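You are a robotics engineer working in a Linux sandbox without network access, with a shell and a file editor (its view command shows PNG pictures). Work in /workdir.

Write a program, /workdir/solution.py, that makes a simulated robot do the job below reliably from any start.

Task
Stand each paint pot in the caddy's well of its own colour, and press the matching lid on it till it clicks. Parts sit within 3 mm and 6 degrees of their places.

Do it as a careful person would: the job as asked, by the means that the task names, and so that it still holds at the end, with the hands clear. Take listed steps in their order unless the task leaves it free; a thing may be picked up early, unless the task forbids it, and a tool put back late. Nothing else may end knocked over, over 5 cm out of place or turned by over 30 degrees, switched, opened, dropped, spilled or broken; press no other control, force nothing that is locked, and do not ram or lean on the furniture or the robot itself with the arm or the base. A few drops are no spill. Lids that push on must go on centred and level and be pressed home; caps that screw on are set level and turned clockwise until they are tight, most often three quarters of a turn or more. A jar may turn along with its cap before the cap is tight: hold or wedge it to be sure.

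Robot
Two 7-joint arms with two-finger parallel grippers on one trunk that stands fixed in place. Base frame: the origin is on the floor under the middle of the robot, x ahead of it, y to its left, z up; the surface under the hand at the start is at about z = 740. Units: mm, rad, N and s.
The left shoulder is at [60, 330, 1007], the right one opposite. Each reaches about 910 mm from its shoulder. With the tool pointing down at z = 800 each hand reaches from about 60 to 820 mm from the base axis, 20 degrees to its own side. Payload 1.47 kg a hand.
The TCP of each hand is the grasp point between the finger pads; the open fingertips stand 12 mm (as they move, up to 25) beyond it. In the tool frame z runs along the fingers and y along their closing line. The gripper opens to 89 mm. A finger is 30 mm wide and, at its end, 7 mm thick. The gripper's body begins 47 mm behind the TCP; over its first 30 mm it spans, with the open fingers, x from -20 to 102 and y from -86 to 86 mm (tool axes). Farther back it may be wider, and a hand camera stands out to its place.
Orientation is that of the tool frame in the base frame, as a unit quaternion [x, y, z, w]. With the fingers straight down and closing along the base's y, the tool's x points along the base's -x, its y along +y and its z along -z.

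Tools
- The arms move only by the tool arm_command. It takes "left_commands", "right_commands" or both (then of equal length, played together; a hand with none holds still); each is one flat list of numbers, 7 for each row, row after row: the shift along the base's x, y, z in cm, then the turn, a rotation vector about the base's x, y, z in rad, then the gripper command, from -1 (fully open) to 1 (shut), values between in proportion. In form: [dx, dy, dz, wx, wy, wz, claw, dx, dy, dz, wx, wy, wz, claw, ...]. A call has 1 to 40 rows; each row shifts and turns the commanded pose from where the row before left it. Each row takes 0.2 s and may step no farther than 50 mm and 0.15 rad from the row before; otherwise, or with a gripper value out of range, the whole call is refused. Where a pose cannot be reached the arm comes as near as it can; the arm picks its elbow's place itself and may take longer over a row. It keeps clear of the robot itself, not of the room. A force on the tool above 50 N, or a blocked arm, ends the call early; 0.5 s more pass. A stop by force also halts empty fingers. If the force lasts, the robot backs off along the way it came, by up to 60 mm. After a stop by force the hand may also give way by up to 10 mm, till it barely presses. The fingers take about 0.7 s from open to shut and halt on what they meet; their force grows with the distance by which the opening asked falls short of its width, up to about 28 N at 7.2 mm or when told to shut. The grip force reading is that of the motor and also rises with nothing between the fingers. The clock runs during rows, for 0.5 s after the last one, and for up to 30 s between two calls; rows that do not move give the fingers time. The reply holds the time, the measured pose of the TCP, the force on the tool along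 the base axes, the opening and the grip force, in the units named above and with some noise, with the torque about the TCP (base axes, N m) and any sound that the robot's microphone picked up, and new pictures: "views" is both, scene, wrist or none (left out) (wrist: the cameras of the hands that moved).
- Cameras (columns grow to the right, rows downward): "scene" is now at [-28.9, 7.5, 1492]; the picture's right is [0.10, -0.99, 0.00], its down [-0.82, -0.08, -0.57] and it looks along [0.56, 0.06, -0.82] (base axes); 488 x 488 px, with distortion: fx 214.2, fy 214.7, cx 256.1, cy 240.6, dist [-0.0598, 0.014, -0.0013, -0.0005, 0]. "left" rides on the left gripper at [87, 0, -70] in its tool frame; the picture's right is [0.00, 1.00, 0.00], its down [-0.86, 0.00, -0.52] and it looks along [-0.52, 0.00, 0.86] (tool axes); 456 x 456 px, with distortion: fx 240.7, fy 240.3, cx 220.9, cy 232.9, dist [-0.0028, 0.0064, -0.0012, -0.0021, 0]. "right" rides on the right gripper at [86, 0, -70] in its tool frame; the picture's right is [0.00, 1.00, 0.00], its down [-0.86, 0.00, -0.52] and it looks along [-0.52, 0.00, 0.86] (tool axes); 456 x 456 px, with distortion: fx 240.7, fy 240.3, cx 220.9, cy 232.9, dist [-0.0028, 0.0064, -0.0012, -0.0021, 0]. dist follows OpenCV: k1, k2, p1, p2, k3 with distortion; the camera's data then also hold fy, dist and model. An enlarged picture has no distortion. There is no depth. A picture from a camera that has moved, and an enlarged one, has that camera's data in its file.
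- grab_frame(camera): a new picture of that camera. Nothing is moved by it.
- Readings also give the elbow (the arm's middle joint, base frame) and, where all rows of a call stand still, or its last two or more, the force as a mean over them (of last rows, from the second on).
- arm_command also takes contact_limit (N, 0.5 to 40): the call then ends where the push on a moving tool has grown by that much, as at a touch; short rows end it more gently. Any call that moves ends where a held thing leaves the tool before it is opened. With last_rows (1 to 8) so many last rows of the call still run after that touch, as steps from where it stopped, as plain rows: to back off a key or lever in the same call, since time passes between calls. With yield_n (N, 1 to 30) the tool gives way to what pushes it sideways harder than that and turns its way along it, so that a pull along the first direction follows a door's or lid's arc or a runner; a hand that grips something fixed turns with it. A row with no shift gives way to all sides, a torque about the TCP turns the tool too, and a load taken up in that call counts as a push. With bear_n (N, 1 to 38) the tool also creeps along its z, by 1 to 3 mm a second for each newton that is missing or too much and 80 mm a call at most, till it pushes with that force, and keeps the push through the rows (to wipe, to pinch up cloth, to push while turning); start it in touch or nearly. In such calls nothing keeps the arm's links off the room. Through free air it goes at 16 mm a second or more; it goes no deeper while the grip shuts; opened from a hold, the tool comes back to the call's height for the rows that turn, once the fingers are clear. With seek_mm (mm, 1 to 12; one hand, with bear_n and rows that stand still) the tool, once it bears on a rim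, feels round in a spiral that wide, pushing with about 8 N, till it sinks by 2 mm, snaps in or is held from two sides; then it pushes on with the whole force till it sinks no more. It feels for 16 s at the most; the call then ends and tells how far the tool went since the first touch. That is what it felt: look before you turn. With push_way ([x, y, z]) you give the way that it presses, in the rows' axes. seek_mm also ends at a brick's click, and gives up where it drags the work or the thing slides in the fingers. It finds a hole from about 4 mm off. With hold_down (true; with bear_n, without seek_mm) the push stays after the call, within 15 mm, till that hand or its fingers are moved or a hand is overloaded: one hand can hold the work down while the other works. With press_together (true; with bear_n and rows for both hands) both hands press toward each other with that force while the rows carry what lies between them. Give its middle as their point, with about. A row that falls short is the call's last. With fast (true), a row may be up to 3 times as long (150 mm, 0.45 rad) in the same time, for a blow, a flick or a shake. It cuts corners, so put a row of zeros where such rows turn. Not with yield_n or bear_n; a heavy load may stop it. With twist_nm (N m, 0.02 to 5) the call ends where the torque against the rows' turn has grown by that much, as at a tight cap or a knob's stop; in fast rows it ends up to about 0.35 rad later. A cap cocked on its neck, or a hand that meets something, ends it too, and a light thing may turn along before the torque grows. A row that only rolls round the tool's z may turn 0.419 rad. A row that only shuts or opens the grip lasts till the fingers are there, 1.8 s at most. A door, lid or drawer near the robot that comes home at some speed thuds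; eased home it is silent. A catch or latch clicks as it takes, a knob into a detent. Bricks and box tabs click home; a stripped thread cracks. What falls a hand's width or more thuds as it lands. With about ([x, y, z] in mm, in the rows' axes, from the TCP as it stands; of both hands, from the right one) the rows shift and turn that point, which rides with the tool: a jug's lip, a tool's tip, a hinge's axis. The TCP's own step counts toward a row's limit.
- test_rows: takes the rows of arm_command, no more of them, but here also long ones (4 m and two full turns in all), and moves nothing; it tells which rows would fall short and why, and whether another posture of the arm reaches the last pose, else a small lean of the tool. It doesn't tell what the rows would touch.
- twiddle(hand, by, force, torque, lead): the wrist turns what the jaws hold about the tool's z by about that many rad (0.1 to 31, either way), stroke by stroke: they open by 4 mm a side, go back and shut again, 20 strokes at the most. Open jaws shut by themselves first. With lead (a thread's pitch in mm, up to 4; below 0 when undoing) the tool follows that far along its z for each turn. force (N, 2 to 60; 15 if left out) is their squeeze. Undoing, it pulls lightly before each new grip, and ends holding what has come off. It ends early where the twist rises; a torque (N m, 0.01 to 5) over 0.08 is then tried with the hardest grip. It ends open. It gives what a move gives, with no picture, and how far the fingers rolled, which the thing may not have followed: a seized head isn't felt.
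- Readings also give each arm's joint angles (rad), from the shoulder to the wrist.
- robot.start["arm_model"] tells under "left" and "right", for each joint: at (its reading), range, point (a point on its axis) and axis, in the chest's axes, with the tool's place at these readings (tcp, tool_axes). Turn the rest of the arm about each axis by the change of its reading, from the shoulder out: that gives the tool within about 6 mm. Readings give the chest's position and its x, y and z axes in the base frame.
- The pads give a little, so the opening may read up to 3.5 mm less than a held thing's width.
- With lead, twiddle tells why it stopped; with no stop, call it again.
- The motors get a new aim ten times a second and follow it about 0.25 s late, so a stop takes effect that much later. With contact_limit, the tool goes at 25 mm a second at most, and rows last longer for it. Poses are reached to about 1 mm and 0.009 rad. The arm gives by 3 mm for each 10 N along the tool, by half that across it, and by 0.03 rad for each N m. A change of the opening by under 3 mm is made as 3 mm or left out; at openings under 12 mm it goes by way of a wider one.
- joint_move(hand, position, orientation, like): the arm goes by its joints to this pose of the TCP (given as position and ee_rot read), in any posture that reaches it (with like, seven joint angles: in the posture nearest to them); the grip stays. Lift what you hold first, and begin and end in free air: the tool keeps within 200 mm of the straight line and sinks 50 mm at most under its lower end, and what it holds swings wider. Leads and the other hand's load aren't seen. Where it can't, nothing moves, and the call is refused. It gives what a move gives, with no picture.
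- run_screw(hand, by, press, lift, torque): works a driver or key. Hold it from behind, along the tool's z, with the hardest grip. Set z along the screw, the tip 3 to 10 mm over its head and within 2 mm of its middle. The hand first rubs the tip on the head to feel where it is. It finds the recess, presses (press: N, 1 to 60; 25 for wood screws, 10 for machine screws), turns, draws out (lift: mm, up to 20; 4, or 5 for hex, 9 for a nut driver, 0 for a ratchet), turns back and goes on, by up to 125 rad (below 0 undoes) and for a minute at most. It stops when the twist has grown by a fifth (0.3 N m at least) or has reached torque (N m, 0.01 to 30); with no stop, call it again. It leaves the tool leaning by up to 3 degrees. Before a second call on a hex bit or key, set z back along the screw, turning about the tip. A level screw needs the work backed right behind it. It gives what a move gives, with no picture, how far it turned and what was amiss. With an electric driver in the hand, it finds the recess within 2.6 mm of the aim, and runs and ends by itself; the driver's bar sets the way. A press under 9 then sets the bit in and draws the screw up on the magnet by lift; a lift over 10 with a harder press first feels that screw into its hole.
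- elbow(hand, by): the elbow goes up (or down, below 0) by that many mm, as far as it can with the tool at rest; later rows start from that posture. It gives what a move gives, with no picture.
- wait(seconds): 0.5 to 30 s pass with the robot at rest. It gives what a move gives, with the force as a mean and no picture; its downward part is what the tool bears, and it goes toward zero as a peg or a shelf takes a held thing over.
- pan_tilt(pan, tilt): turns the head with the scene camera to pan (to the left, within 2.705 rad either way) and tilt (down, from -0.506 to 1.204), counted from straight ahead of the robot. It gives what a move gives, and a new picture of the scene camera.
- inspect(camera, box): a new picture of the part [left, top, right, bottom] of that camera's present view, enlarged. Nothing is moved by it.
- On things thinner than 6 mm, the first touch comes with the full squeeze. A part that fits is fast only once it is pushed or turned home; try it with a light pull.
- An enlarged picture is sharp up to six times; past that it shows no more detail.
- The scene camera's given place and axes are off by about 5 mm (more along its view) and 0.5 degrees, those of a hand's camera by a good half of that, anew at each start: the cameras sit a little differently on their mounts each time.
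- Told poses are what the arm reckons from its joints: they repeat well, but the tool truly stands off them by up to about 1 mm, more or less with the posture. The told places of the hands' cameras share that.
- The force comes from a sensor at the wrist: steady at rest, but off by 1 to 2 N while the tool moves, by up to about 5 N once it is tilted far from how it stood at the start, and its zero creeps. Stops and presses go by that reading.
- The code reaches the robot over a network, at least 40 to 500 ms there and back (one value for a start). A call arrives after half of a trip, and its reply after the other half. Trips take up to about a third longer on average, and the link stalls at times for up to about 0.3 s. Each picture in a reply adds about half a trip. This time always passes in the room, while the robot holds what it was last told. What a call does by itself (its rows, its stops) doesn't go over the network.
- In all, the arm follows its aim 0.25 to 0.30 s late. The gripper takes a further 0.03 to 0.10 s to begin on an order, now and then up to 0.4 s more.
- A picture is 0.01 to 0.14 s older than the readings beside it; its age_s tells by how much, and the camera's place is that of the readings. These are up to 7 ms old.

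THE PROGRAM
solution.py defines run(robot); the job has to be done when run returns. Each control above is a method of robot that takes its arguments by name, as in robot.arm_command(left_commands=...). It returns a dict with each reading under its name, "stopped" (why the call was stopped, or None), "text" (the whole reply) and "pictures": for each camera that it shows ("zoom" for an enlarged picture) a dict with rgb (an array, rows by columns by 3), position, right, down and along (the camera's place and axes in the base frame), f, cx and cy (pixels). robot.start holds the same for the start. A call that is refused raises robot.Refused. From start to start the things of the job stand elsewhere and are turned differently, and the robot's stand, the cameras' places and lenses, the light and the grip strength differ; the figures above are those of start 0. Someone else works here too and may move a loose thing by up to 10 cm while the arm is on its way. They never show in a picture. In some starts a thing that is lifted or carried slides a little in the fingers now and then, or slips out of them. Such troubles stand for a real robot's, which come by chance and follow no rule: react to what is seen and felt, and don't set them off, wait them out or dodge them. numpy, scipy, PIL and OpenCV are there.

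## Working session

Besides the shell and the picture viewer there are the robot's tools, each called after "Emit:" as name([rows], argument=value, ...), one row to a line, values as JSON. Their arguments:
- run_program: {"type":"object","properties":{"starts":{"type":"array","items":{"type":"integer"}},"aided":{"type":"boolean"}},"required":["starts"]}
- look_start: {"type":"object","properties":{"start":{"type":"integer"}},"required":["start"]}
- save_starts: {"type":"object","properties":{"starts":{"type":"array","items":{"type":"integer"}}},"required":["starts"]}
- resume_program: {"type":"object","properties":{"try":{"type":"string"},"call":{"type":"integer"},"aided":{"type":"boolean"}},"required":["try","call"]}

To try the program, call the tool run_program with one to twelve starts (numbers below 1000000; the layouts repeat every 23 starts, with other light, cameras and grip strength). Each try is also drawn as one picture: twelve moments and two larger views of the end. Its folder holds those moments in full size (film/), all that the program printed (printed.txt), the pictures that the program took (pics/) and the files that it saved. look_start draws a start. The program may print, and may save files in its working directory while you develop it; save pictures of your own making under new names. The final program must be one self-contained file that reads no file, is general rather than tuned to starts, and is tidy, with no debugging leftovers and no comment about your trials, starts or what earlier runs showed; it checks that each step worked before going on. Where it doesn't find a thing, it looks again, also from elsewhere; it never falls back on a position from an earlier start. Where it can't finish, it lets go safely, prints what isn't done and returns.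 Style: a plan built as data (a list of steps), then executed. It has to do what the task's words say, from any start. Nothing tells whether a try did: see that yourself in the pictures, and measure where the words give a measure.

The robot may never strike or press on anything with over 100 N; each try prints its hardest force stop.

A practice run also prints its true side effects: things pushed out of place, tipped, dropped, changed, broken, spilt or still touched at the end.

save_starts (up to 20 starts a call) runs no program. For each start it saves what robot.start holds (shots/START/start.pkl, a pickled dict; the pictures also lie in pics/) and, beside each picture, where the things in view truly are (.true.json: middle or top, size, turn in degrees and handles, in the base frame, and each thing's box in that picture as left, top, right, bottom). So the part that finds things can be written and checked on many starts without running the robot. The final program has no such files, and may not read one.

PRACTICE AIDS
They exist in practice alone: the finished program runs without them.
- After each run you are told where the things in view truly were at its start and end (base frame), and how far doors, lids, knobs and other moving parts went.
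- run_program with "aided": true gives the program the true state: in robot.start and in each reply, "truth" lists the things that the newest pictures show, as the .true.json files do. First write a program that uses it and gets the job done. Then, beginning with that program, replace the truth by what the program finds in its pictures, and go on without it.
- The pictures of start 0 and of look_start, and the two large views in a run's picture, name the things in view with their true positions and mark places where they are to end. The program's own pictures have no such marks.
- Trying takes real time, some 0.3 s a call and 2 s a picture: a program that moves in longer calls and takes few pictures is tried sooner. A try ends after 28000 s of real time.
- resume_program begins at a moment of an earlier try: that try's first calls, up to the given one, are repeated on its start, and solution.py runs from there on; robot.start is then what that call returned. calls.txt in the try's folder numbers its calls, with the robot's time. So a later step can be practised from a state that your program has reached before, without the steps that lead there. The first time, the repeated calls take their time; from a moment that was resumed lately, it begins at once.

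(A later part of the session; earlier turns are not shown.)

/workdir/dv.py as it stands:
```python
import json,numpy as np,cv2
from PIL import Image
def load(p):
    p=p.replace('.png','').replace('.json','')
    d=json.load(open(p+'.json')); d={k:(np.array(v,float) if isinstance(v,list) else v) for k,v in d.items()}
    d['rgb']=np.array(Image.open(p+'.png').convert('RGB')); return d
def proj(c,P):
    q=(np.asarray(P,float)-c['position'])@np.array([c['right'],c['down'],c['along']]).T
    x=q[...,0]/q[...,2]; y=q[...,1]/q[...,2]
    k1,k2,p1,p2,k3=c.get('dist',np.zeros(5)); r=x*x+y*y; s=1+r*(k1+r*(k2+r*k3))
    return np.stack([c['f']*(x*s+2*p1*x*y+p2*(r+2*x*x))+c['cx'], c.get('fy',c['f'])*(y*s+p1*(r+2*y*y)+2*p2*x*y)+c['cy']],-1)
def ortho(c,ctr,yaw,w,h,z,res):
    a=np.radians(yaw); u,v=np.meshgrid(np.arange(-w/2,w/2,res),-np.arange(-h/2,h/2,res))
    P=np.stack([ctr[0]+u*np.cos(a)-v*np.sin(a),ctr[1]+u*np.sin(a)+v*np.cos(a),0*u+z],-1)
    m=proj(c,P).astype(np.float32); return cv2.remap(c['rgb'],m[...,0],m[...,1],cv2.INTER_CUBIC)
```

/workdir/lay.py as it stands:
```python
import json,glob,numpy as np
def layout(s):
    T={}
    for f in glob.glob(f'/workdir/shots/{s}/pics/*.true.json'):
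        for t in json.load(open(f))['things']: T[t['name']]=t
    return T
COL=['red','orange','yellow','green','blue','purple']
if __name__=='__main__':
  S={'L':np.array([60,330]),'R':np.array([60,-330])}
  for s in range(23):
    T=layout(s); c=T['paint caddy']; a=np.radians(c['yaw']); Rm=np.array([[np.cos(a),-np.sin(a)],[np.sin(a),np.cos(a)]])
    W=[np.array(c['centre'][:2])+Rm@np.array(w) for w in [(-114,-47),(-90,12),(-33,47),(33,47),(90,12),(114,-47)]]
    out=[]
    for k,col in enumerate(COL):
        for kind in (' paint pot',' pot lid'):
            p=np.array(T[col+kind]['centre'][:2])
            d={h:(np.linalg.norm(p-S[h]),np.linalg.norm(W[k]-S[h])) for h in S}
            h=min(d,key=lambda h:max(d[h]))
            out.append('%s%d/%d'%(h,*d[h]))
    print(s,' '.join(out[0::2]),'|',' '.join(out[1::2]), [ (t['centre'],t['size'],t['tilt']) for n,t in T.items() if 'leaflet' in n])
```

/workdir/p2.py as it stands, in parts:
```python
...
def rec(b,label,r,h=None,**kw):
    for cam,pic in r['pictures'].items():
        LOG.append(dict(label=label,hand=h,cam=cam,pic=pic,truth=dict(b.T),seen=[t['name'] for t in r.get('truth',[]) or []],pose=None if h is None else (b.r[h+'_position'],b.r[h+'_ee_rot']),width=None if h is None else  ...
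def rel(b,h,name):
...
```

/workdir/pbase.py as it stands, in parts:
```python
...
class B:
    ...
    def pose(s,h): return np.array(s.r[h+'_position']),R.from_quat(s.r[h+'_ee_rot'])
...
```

View /workdir/m.png

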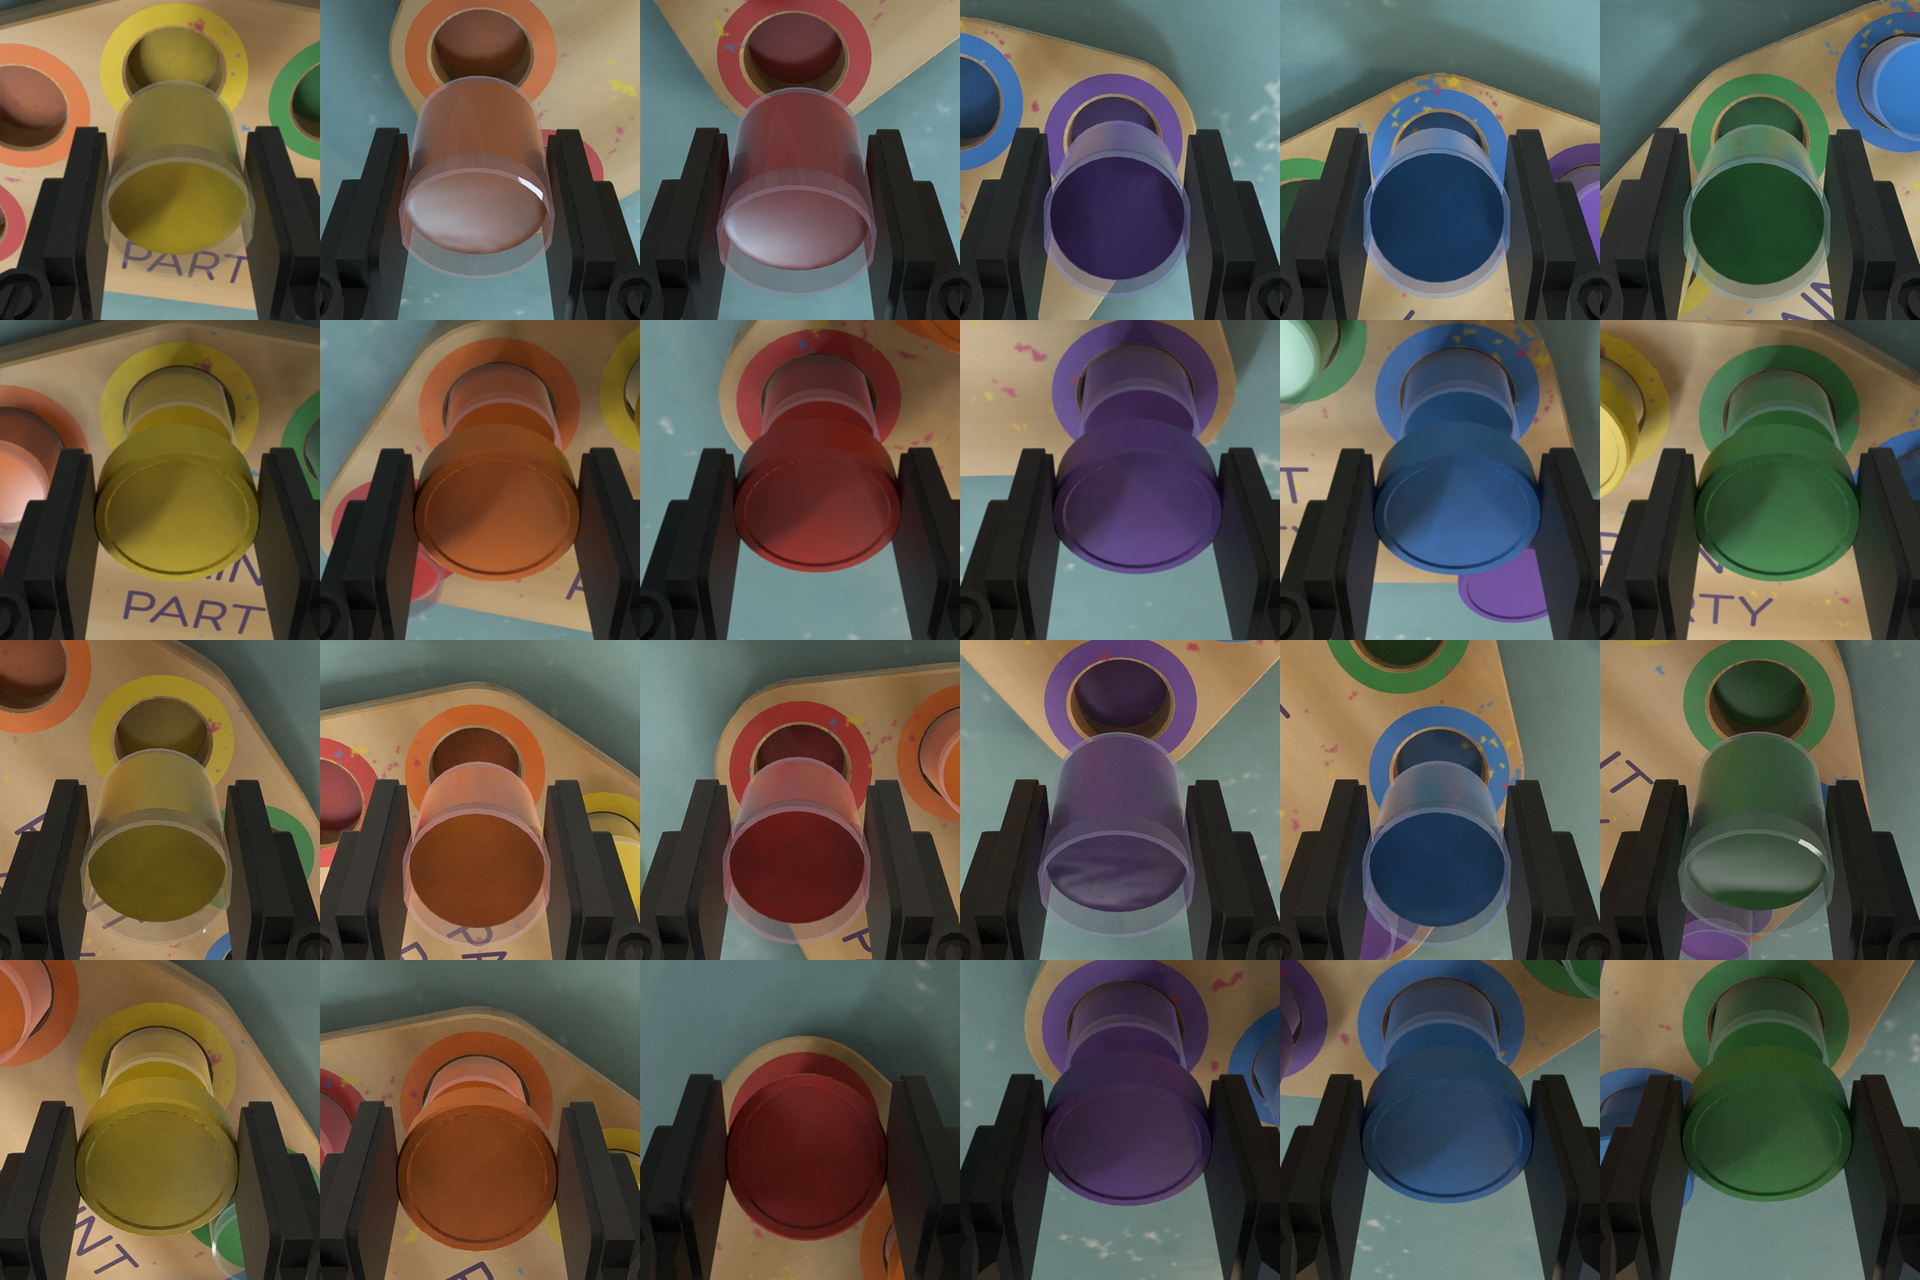

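```bash
cd /workdir; cat > colstat.py <<'E'
from dv import *
from lay import *
import matplotlib; matplotlib.use('Agg'); import matplotlib.pyplot as plt
WELL=dict(zip(COL,[(-112.5,-44.5),(-90,18.5),(-33,44.5),(33,44.5),(90,18.5),(112.5,-44.5)]))
def feat(rgb):
    l=np.log(np.asarray(rgb,float)+12); return np.stack([(l[...,0]-l[...,1])/np.sqrt(2),(l[...,0]+l[...,1]-2*l[...,2])/np.sqrt(6)],-1)
fig,ax=plt.subplots(1,2,figsize=(18,10))
for s in range(26):
    T=layout(s)
    for cam in('left','right'):
        c=load(f'shots/{s}/pics/000_{cam}'); im=cv2.blur(c['rgb'],(2,2))
        F=feat(im); hsv=cv2.cvtColor(im,cv2.COLOR_RGB2HSV)
        m=(hsv[...,0]>70)&(hsv[...,0]<110)&(hsv[...,1]>30)&(hsv[...,2]>50); tab=np.median(F[m],0)
        def put(P,col,mk):
            u,v=np.round(proj(c,P)).astype(int)
            if 3<u<452 and 3<v<(260 if not 140<u<310 else 400):
                ax[0].plot(*F[v,u],mk,c=col,ms=4); ax[1].plot(*(F[v,u]-tab),mk,c=col,ms=4)
        ax[0].plot(*tab,'s',c='teal')
        for col in COL:
            cc='gold' if col=='yellow' else col
            put([*T[col+' pot lid']['centre'][:2],752],cc,'o'); put([*T[col+' paint pot']['centre'][:2],772],cc,'^'); put([*T[col+' paint pot']['centre'][:2],745],cc,'x')
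            t=T['paint caddy']; a=np.radians(t['yaw']); Rm=np.array([[np.cos(a),-np.sin(a)],[np.sin(a),np.cos(a)]])
            put([*(t['centre'][:2]+Rm@(np.array(WELL[col])+[0,-24])),766],cc,'+')
        for w in((0,-70),(60,-20),(-60,-20)): put([*(t['centre'][:2]+Rm@w),766],'k','.')
        for k in range(4): put([300+20*k,-200+150*k,740],'c','.')
for a in ax: a.set_aspect('equal'); a.grid()
plt.tight_layout(); plt.savefig('m.png',dpi=85)
E
python3 colstat.py
```

```text
Traceback (most recent call last):
  File "/workdir/colstat.py", line 3, in <module>
    import matplotlib; matplotlib.use('Agg'); import matplotlib.pyplot as plt
    ^^^^^^^^^^^^^^^^^
ModuleNotFoundError: No module named 'matplotlib'
```

View /workdir/m.png

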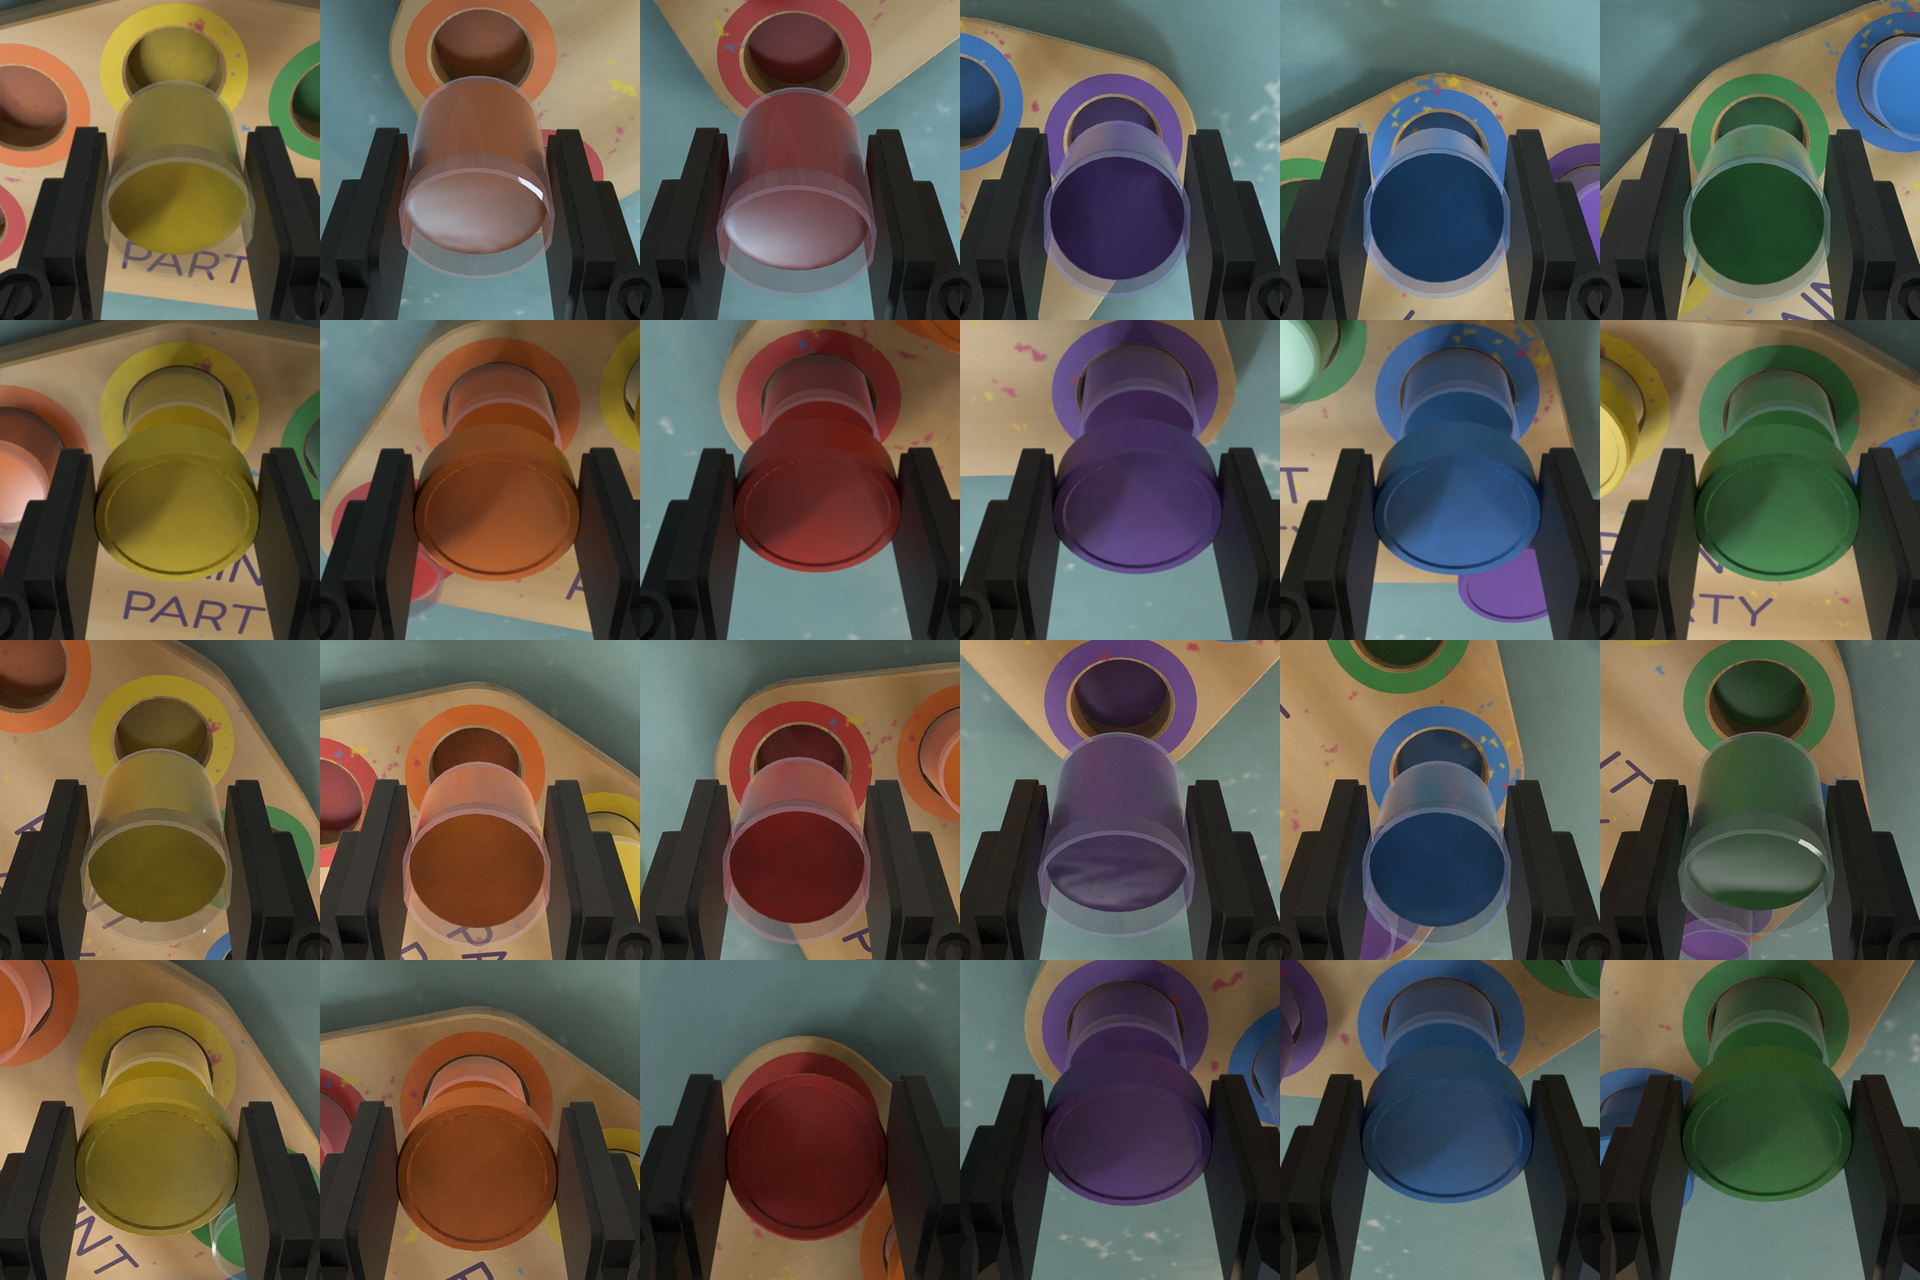

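```bash
cd /workdir; python3 - <<'E'
s=open('colstat.py').read()
s=s.replace("import matplotlib; matplotlib.use('Agg'); import matplotlib.pyplot as plt","""
CC=dict(red=(220,0,0),orange=(255,130,0),gold=(200,200,0),green=(0,160,0),blue=(0,60,255),purple=(150,0,200),k=(0,0,0),c=(0,200,200),teal=(0,100,100))
class Ax:
    def __init__(s):
        s.im=np.full((760,640,3),255,np.uint8)
        for g in np.arange(-1.5,2.01,.25):
            cv2.line(s.im,s.p(g,-2),s.p(g,2),(0,0,0) if g==0 else (215,215,215)); cv2.line(s.im,s.p(-2,g),s.p(2,g),(0,0,0) if g==0 else (215,215,215))
    def p(s,x,y): return int(260+x*260),int(470-y*260)
    def plot(s,x,y,mk,c,ms=4):
        if mk=='.': cv2.circle(s.im,s.p(x,y),1,CC[c],-1)
        elif mk=='o': cv2.circle(s.im,s.p(x,y),3,CC[c],-1)
        else: cv2.drawMarker(s.im,s.p(x,y),CC[c],{'^':cv2.MARKER_TRIANGLE_UP,'x':cv2.MARKER_TILTED_CROSS,'+':cv2.MARKER_CROSS,'s':cv2.MARKER_SQUARE}[mk],6)
""").replace("fig,ax=plt.subplots(1,2,figsize=(18,10))","ax=[Ax(),Ax()]")
s=s[:s.index("for a in ax")]+"Image.fromarray(np.hstack([a.im for a in ax])).save('m.png')\n"
open('colstat.py','w').write(s)
E
python3 colstat.py
```

```text
(no output)
```

View /workdir/m.png

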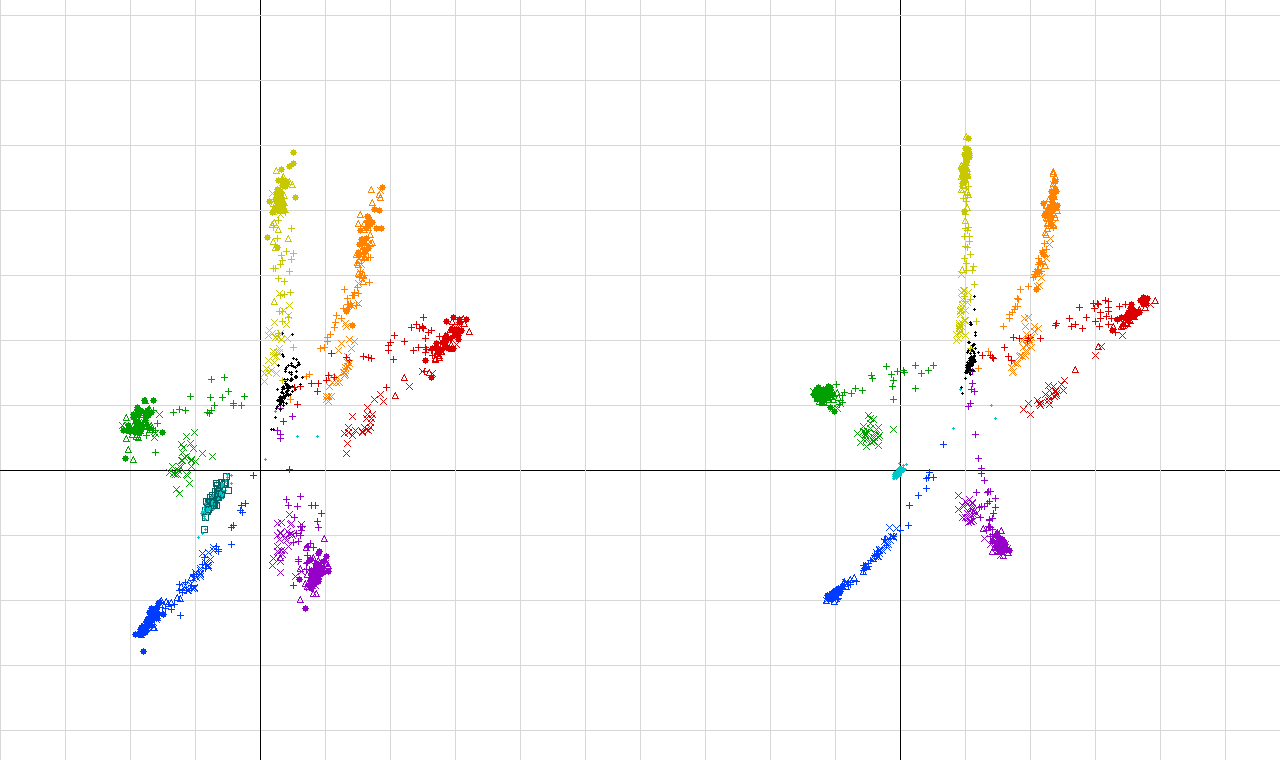

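```bash
cd /workdir; mkdir -p src; cat > src/a_head.py <<'E'
"""Stand six paint pots in the caddy's wells of their colours and press their lids on.

The head camera finds things roughly; a hand camera, trued on the caddy's rings, measures
them before each grasp and each placing.  Units: mm, rad, N; base frame unless said otherwise.
"""
from collections import namedtuple

import cv2
import numpy as np
from scipy.optimize import least_squares
from scipy.spatial.transform import Rotation

UP = np.array([0.0, 0.0, 1.0])
DEG = np.pi / 180

E
cat > src/b_view.py <<'E'
# ----------------------------------------------------------------------------- the kit

# Middles of the wells in the caddy's own frame.
WELLS = {"red": (-112.5, -44.5), "orange": (-90.0, 18.5), "yellow": (-33.0, 44.5),
         "green": (33.0, 44.5), "blue": (90.0, 18.5), "purple": (112.5, -44.5)}
COLOURS = list(WELLS)
RING = 28.0            # outer radius of the painted ring round a well
CADDY_HEIGHT = 26.0
CADDY_MARGIN = 33.0    # the caddy's edge runs this far outside the wells' middles
WELL_DEPTH = 14.0

# Log chroma with the table top at zero: each paint as seen bare and through a pot's wall.
PAINTS = {"red": ((0.89, 0.60), (0.52, 0.26)), "orange": ((0.58, 1.02), (0.46, 0.46)),
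          "yellow": ((0.25, 1.15), (0.235, 0.60)), "green": ((-0.29, 0.29), (-0.11, 0.14)),
          "blue": ((-0.25, -0.48), (-0.08, -0.28)), "purple": ((0.39, -0.29), (0.26, -0.14))}
BACKGROUNDS = {"table": (0.0, 0.0), "wood": (0.27, 0.43), "grey": (0.17, 0.11)}
TABLE_TINT = (-0.17, -0.10)   # the table top's own log chroma under white light


def unit(v):
    return v / np.maximum(np.linalg.norm(v, axis=-1, keepdims=True), 1e-9)


def heading(angle):
    return np.stack([np.cos(angle), np.sin(angle), 0 * angle], -1)


def spin(angle):
    return Rotation.from_rotvec(angle * UP).as_matrix()


class Caddy(namedtuple("Caddy", "x y top yaw")):
    """Where the caddy stands: the middle of its top face, and its turn."""

    def place(self, local):
        local = np.asarray(local, float)
        return local @ spin(self.yaw)[:, :2].T + self[:3]

    def well(self, colour):
        return self.place(WELLS[colour])

    def distance(self, points):
        """How far points lie outside the caddy's outline, seen from above (below 0: inside)."""
        local = (np.asarray(points)[..., :2] - self[:2]) @ spin(self.yaw)[:2, :2]
        normals = heading(np.arange(36) * 10 * DEG)[:, :2]
        extent = (np.array(list(WELLS.values())) @ normals.T).max(0) + CADDY_MARGIN
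        return (local @ normals.T - extent).max(-1)


# ----------------------------------------------------------------------------- pictures

def sample(image, pixels):
    """Values of an image at pixel positions; zero outside it."""
    flat = np.asarray(pixels, np.float32).reshape(-1, 2)
    rows = np.resize(flat, (len(flat) // 512 + 1, 512, 2))
    values = cv2.remap(image, rows, None, cv2.INTER_LINEAR)
    return values.reshape((-1,) + image.shape[2:])[:len(flat)].reshape(
        np.shape(pixels)[:-1] + image.shape[2:])


def chroma_of(rgb):
    r, g, b = np.moveaxis(np.log(rgb + 12), -1, 0)
    return np.stack([(r - g) / 2 ** 0.5, (r + g - 2 * b) / 6 ** 0.5], -1).astype(np.float32)


def table_tint(picture):
    """The log chroma that the table top has in this camera and this light."""
    rgb = cv2.blur(picture["rgb"].astype(np.float32), (5, 5))[::3, ::3]
    chroma = chroma_of(rgb[rgb.max(-1) > 60])
    tint = np.array(TABLE_TINT)
    for reach in (0.13, 0.1, 0.06):
        near = chroma[np.linalg.norm((chroma - tint) * (1.5, 1), axis=1) < reach]
        if len(near) > 100:
            tint = np.median(near, axis=0)
    return tint


class View:
    """A picture with its camera.  mount (shift and turn, camera axes) corrects the told pose."""

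    def __init__(self, picture, tint, mount=np.zeros(6)):
        self.picture = picture
        self.set_mount(mount)
        self.rgb = cv2.GaussianBlur(picture["rgb"].astype(np.float32), (0, 0), 0.8)
        self.size = self.rgb.shape[1]
        self.chroma = chroma_of(self.rgb) - np.float32(tint)
        self.open = np.ones(self.rgb.shape[:2], np.float32)   # 0 where the hand hides the scene
        self.masks = self.classify()
        dx, dy = (cv2.Sobel(self.rgb, -1, *order) / 8 for order in ((1, 0), (0, 1)))
        self.edges = np.dstack([(dx * dx - dy * dy).sum(-1), 2 * (dx * dy).sum(-1)])

    def set_mount(self, mount):
        axes = np.array([self.picture[k] for k in ("right", "down", "along")], float)
        self.eye = self.picture["position"] + mount[:3] @ axes
        self.axes = Rotation.from_rotvec(mount[3:]).as_matrix() @ axes

    def classify(self):
        """For each paint and background, the pixels that are nearest to it in colour."""
        gaps = {}
        for name, (bare, veiled) in PAINTS.items():
            span = np.float32(bare) - np.float32(veiled)
            rel = self.chroma - np.float32(veiled)
            part = np.clip(rel @ span / (span @ span), 0, 1.6)
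            gaps[name] = np.linalg.norm(rel - part[..., None] * span, axis=-1)
        for name, chroma in BACKGROUNDS.items():
            gaps[name] = np.linalg.norm(self.chroma - np.float32(chroma), axis=-1)
        nearest = np.argmin(list(gaps.values()), axis=0)
        nearest[self.rgb.max(-1) < 25] = -1
        return {name: cv2.GaussianBlur(np.float32(nearest == k), (0, 0), 0.8)
                for k, name in enumerate(gaps)}

    def project(self, points):
        cam = self.picture
        local = (points - self.eye) @ self.axes.T
        depth = np.maximum(local[..., 2], 1.0)
        x, y = local[..., 0] / depth, local[..., 1] / depth
        if "dist" in cam:
            k1, k2, p1, p2, k3 = cam["dist"]
            rr = np.minimum(x * x + y * y, 4.0)
            gain = 1 + rr * (k1 + rr * (k2 + rr * k3))
            x, y = (x * gain + 2 * p1 * x * y + p2 * (rr + 2 * x * x),
                    y * gain + 2 * p2 * x * y + p1 * (rr + 2 * y * y))
        pixels = np.stack([cam["f"] * x + cam["cx"], cam.get("fy", cam["f"]) * y + cam["cy"]], -1)
        return np.clip(pixels, -5000, 5000)

    def hide(self, points):
        """Mark what lies behind the convex body with these corners as not seen."""
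        hull = cv2.convexHull(self.project(points).round().astype(np.int32))
        cv2.fillConvexPoly(self.open, hull, 0.0)


# ----------------------------------------------------------------------------- finding the caddy

def spot_caddy(views, top, low, high):
    """Best match of the six rings within a box of the table, and how many rings it amounts to."""
    step = 3.0
    xs, ys = (np.arange(a - 160, b + 160, step) for a, b in zip(low, high))
    grid = np.stack(np.meshgrid(xs, ys, [top], indexing="ij"), -1)[:, :, 0]
    radius = np.hypot(*np.meshgrid(*[np.arange(-12, 13) * step] * 2))
    band, wood = (np.float32((radius > a) & (radius < b)) for a, b in ((20, RING), (RING + 1, 34)))
    pixels = [view.project(grid) for view in views]
    seen = [sample(view.open, p) for view, p in zip(views, pixels)]

    def matched(name, kernel):
        flat = np.max([sample(v.masks[name], p) * s for v, p, s in zip(views, pixels, seen)], 0)
        return cv2.filter2D(flat, -1, kernel / kernel.sum())

    surround = np.minimum(matched("wood", wood) * 3, 1)
    rings = {colour: matched(colour, band) * surround for colour in COLOURS}
    edge = int(130 / step)
    best = (-1.0, None)
    for yaw in np.arange(180) * 2 * DEG:
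        total = 0
        for colour, ring in rings.items():
            i, j = edge + np.round(spin(yaw)[:2, :2] @ WELLS[colour] / step).astype(int)
            total = total + ring[i:i + len(xs) - 2 * edge, j:j + len(ys) - 2 * edge]
        i, j = np.unravel_index(total.argmax(), total.shape)
        if total[i, j] > best[0]:
            best = (float(total[i, j]), Caddy(xs[i + edge], ys[j + edge], top, yaw))
    return best[1], best[0]


def ring_edges(view, caddy, window):
    """Rings' outer edges near where this caddy has them: (points on the caddy, pixels, normals)."""
    outward = heading(np.arange(72) * 5 * DEG)[:, :2]
    offsets = np.linspace(-window, window, int(8 * window) + 1)
    found = []
    for colour, middle in WELLS.items():
        local = middle + RING * outward
        here = view.project(caddy.place(local))
        normal = unit(np.roll(here, -1, 0) - np.roll(here, 1, 0)) @ [[0, 1], [-1, 0]]
        rays = local[:, None] + offsets[:, None] * outward[:, None]
        inner, outer = (view.project(caddy.place(rays + gap * outward[:, None]))
                        for gap in (-0.8, 0.8))
        toward = np.subtract(PAINTS[colour][0], BACKGROUNDS["wood"])
        rise = (sample(view.chroma, inner) - sample(view.chroma, outer)) @ toward / (toward @ toward)
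        rise *= sample(view.open, inner) * sample(view.open, outer) > 0.99
        peak = rise.argmax(1)
        weight = np.maximum(rise - 0.6 * rise.max(1, keepdims=True), 0) + 1e-9
        weight *= abs(offsets - offsets[peak][:, None]) < 1.5
        offset = weight @ offsets / weight.sum(1)
        edge = view.project(caddy.place(local + offset[:, None] * outward))
        beyond = view.project(caddy.place(local + (offset[:, None] + 2) * outward))
        good = ((rise.max(1) > 0.15) & (abs(offsets[peak]) < window - 0.3)
                & (sample(view.masks["wood"], beyond) > 0.3))
        found.append(np.hstack([local, edge, normal])[good])
    return np.hsplit(np.vstack(found), 3)


def fit_caddy(views, caddy, true_mount=False):
    """Fit the rings' edges, and with true_mount the camera's mount as well.

    Returns the caddy, the mount and the number of edge points that agree with both.
    """
    start = np.r_[caddy, np.zeros(6 if true_mount else 0)]
    spread = np.array([50, 50, 0.1, 1, 3, 3, 3, 0.006, 0.006, 0.006])[:len(start)]

    def misses(x, edges):
        rows = []
        for view, (local, pixels, normals) in zip(views, edges):
            if true_mount:
                view.set_mount(x[4:])
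            rows.append(((view.project(Caddy(*x[:4]).place(local)) - pixels) * normals).sum(1))
        return np.concatenate(rows)

    x = start
    for window in (8, 4, 2, 2):
        edges = [ring_edges(view, Caddy(*x[:4]), window) for view in views]
        x = least_squares(lambda x: np.r_[misses(x, edges), 0.5 * (x - start) / spread], x,
                          loss="soft_l1", f_scale=window / 6, x_scale=spread).x
        agree = int((abs(misses(x, edges)) < 1.0).sum())
    return Caddy(*x[:4]), x[4:], agree


E
cat > devlib.py <<'E'
import pickle,numpy as np,cv2,time
from PIL import Image
def build(*parts):
    ns={}; exec(''.join(open(f'/workdir/src/{p}.py').read() for p in parts),ns); return ns
def logs(run): return pickle.load(open(f'/workdir/runs/{run}/log.pkl','rb'))
def montage(ims,cols,out='/workdir/m.png',size=None):
    ims=[Image.fromarray(np.asarray(i,np.uint8)) for i in ims]
    if size: ims=[i.resize((size,size),Image.LANCZOS) for i in ims]
    w=max(i.width for i in ims); h=max(i.height for i in ims)
    W=Image.new('RGB',(w*cols,h*((len(ims)+cols-1)//cols)))
    for k,i in enumerate(ims): W.paste(i,((k%cols)*w,(k//cols)*h))
    W.save(out)
E
cat > t1.py <<'E'
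from devlib import *
globals().update(build('a_head','b_view'))
np.set_printoptions(precision=2,suppress=True,linewidth=200)
ALL=[]
for s in (2,4,6,9):
    L=logs(f'008_start{s}')
    for h in('left','right','scene'):
        T=np.array([table_tint(e['pic']) for e in L if e['cam']==h]); print(s,h,'tint',T.mean(0),T.std(0))
    for h in('left','right'):
        E=[e for e in L if e['label']=='calib' and e['hand']==h]
        V=[View(e['pic'],table_tint(E[0]['pic'])) for e in E]
        t0=time.time(); tr=E[0]['truth']['paint caddy']
        c,n=spot_caddy(V[:1],766,np.array(tr['centre'][:2])-120,np.array(tr['centre'][:2])+120); t1=time.time()
        c2,m,ag=fit_caddy(V,c,True)
        print(s,h,tr['centre'],tr['yaw'],np.array(c),round(n,1),np.array(c2)*[1,1,1,1/DEG],m*[1,1,1,57.3,57.3,57.3],ag,round(t1-t0,2),round(time.time()-t1,2))
        ALL.append((V,c2,m,[ring_edges(v,c2,2) for v in V]))
W0=np.array(list(WELLS.values()))
def res(x):
    W=x[:12].reshape(6,2); r=x[12]; out=[]
    for k,(V,c,m,E) in enumerate(ALL):
        y=x[13+10*k:23+10*k]
        for v,(loc,px,n) in zip(V,E):
            i=np.linalg.norm(loc[:,None]-W0,axis=-1).argmin(1); l=W[i]+(loc-W0[i])*r/RING
            v.set_mount(y[4:]); out.append(((v.project(Caddy(*y[:4]).place(l))-px)*n).sum(1))
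        out.append([(y[2]-766)*2]); out.append(y[4:]/[3,3,3,.006,.006,.006]*.5)
    out.append([100*W[:,0].sum(),100*(W[0,1]-W[5,1]),100*(W[0,1]+W[5,1]+W[2,1]+W[3,1])])
    return np.concatenate(out)
x0=np.r_[W0.ravel(),RING,np.concatenate([np.r_[c,m] for V,c,m,E in ALL])]
r=least_squares(res,x0,loss='soft_l1',f_scale=.3,x_scale='jac'); print(r.x[:13],np.median(abs(r.fun)))
for k in range(len(ALL)): print(r.x[13+10*k:23+10*k]*[1,1,1,57.3,1,1,1,57.3,57.3,57.3])
E
python3 t1.py
```

```text
2 left tint [-0.16 -0.08] [0.01 0.01]
2 right tint [-0.19 -0.14] [0.01 0.02]
2 scene tint [-0.18 -0.1 ] [0. 0.]
2 left [698.0, 8.0, 753.0] -101.0 [700.   13.  766.    4.5] 4.7 [698.39   8.84 765.05 259.41] [ 1.67 -1.14  1.34 -0.04 -0.49  0.2 ] 1060 0.08 0.28
2 right [698.0, 8.0, 753.0] -101.0 [697.    10.   766.     4.54] 3.1 [698.29   9.21 764.33 259.59] [-1.72 -0.12 -9.62 -0.04 -0.11  0.1 ] 1093 0.06 0.3
4 left tint [-0.2  -0.14] [0.01 0.01]
4 right tint [-0.15 -0.09] [0.01 0.01]
4 scene tint [-0.19 -0.15] [0. 0.]
4 left [667.0, -63.0, 753.0] -74.0 [669.   -61.   766.     4.99] 4.4 [667.97 -62.21 763.34 285.78] [ 0.84  0.25  0.15 -0.05 -0.11  0.75] 1125 0.06 0.3
4 right [667.0, -63.0, 753.0] -74.0 [672.   -67.   766.     4.99] 4.3 [668.03 -65.21 765.37 286.17] [-3.38  2.35 -1.25 -0.38 -0.08  0.55] 1017 0.06 0.29
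6 left tint [-0.18 -0.11] [0. 0.]
6 right tint [-0.18 -0.11] [0.01 0.02]
6 scene tint [-0.22 -0.15] [0. 0.]
6 left [738.0, -77.0, 753.0] -90.0 [737.   -81.   766.     4.71] 4.3 [738.43 -77.55 764.38 269.88] [ 0.4   0.6  -1.36  0.06  0.6  -0.08] 850 0.13 0.54
6 right [738.0, -77.0, 753.0] -90.0 [737.   -78.   766.     4.71] 3.6 [737.34 -76.61 764.68 269.97] [-2.38  1.36 -6.66 -0.05 -0.15  0.06] 1071 0.05 0.26
9 left tint [-0.12 -0.03] [0.   0.01]
9 right tint [-0.13 -0.04] [0.01 0.01]
9 scene tint [-0.17 -0.08] [0. 0.]
9 left [671.0, 31.0, 753.0] -173.0 [670.    33.   766.     3.25] 4.5 [670.97  31.62 764.06 187.22] [ 1.49 -3.18 -0.14  0.22  0.11  0.28] 1145 0.05 0.19
9 right [671.0, 31.0, 753.0] -173.0 [679.    33.   766.     3.25] 4.3 [671.81  31.13 764.63 186.61] [-0.58  5.1   1.03  0.17  0.23 -0.22] 992 0.05 0.23
[-111.39  -43.8   -89.5    17.83  -32.81   43.82   32.83   43.78   89.49   17.94  111.39  -43.8    27.54] 0.15639602855596849
[698.33   8.91 766.32 259.33   1.61  -1.83   1.94   0.21  -0.49   0.14]
[698.17   8.99 765.66 259.57  -1.22  -0.09  -8.85   0.02  -0.01   0.17]
[667.89 -62.02 764.63 285.72   0.4    0.57   0.96  -0.08  -0.2    0.64]
[668.28 -65.18 766.1  286.18  -3.5    1.18  -0.15  -0.09  -0.14   0.55]
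[737.5  -77.09 767.19 269.92   0.31   1.65  -1.94   0.07   0.54  -0.07]
[737.16 -76.76 766.03 269.98  -2.27   0.84  -6.04   0.16  -0.15   0.11]
[671.    31.36 764.81 187.35   1.69  -2.7    1.06   0.08   0.11   0.48]
[671.61  30.92 765.55 186.53  -1.14   5.05   2.     0.23   0.12  -0.31]
```

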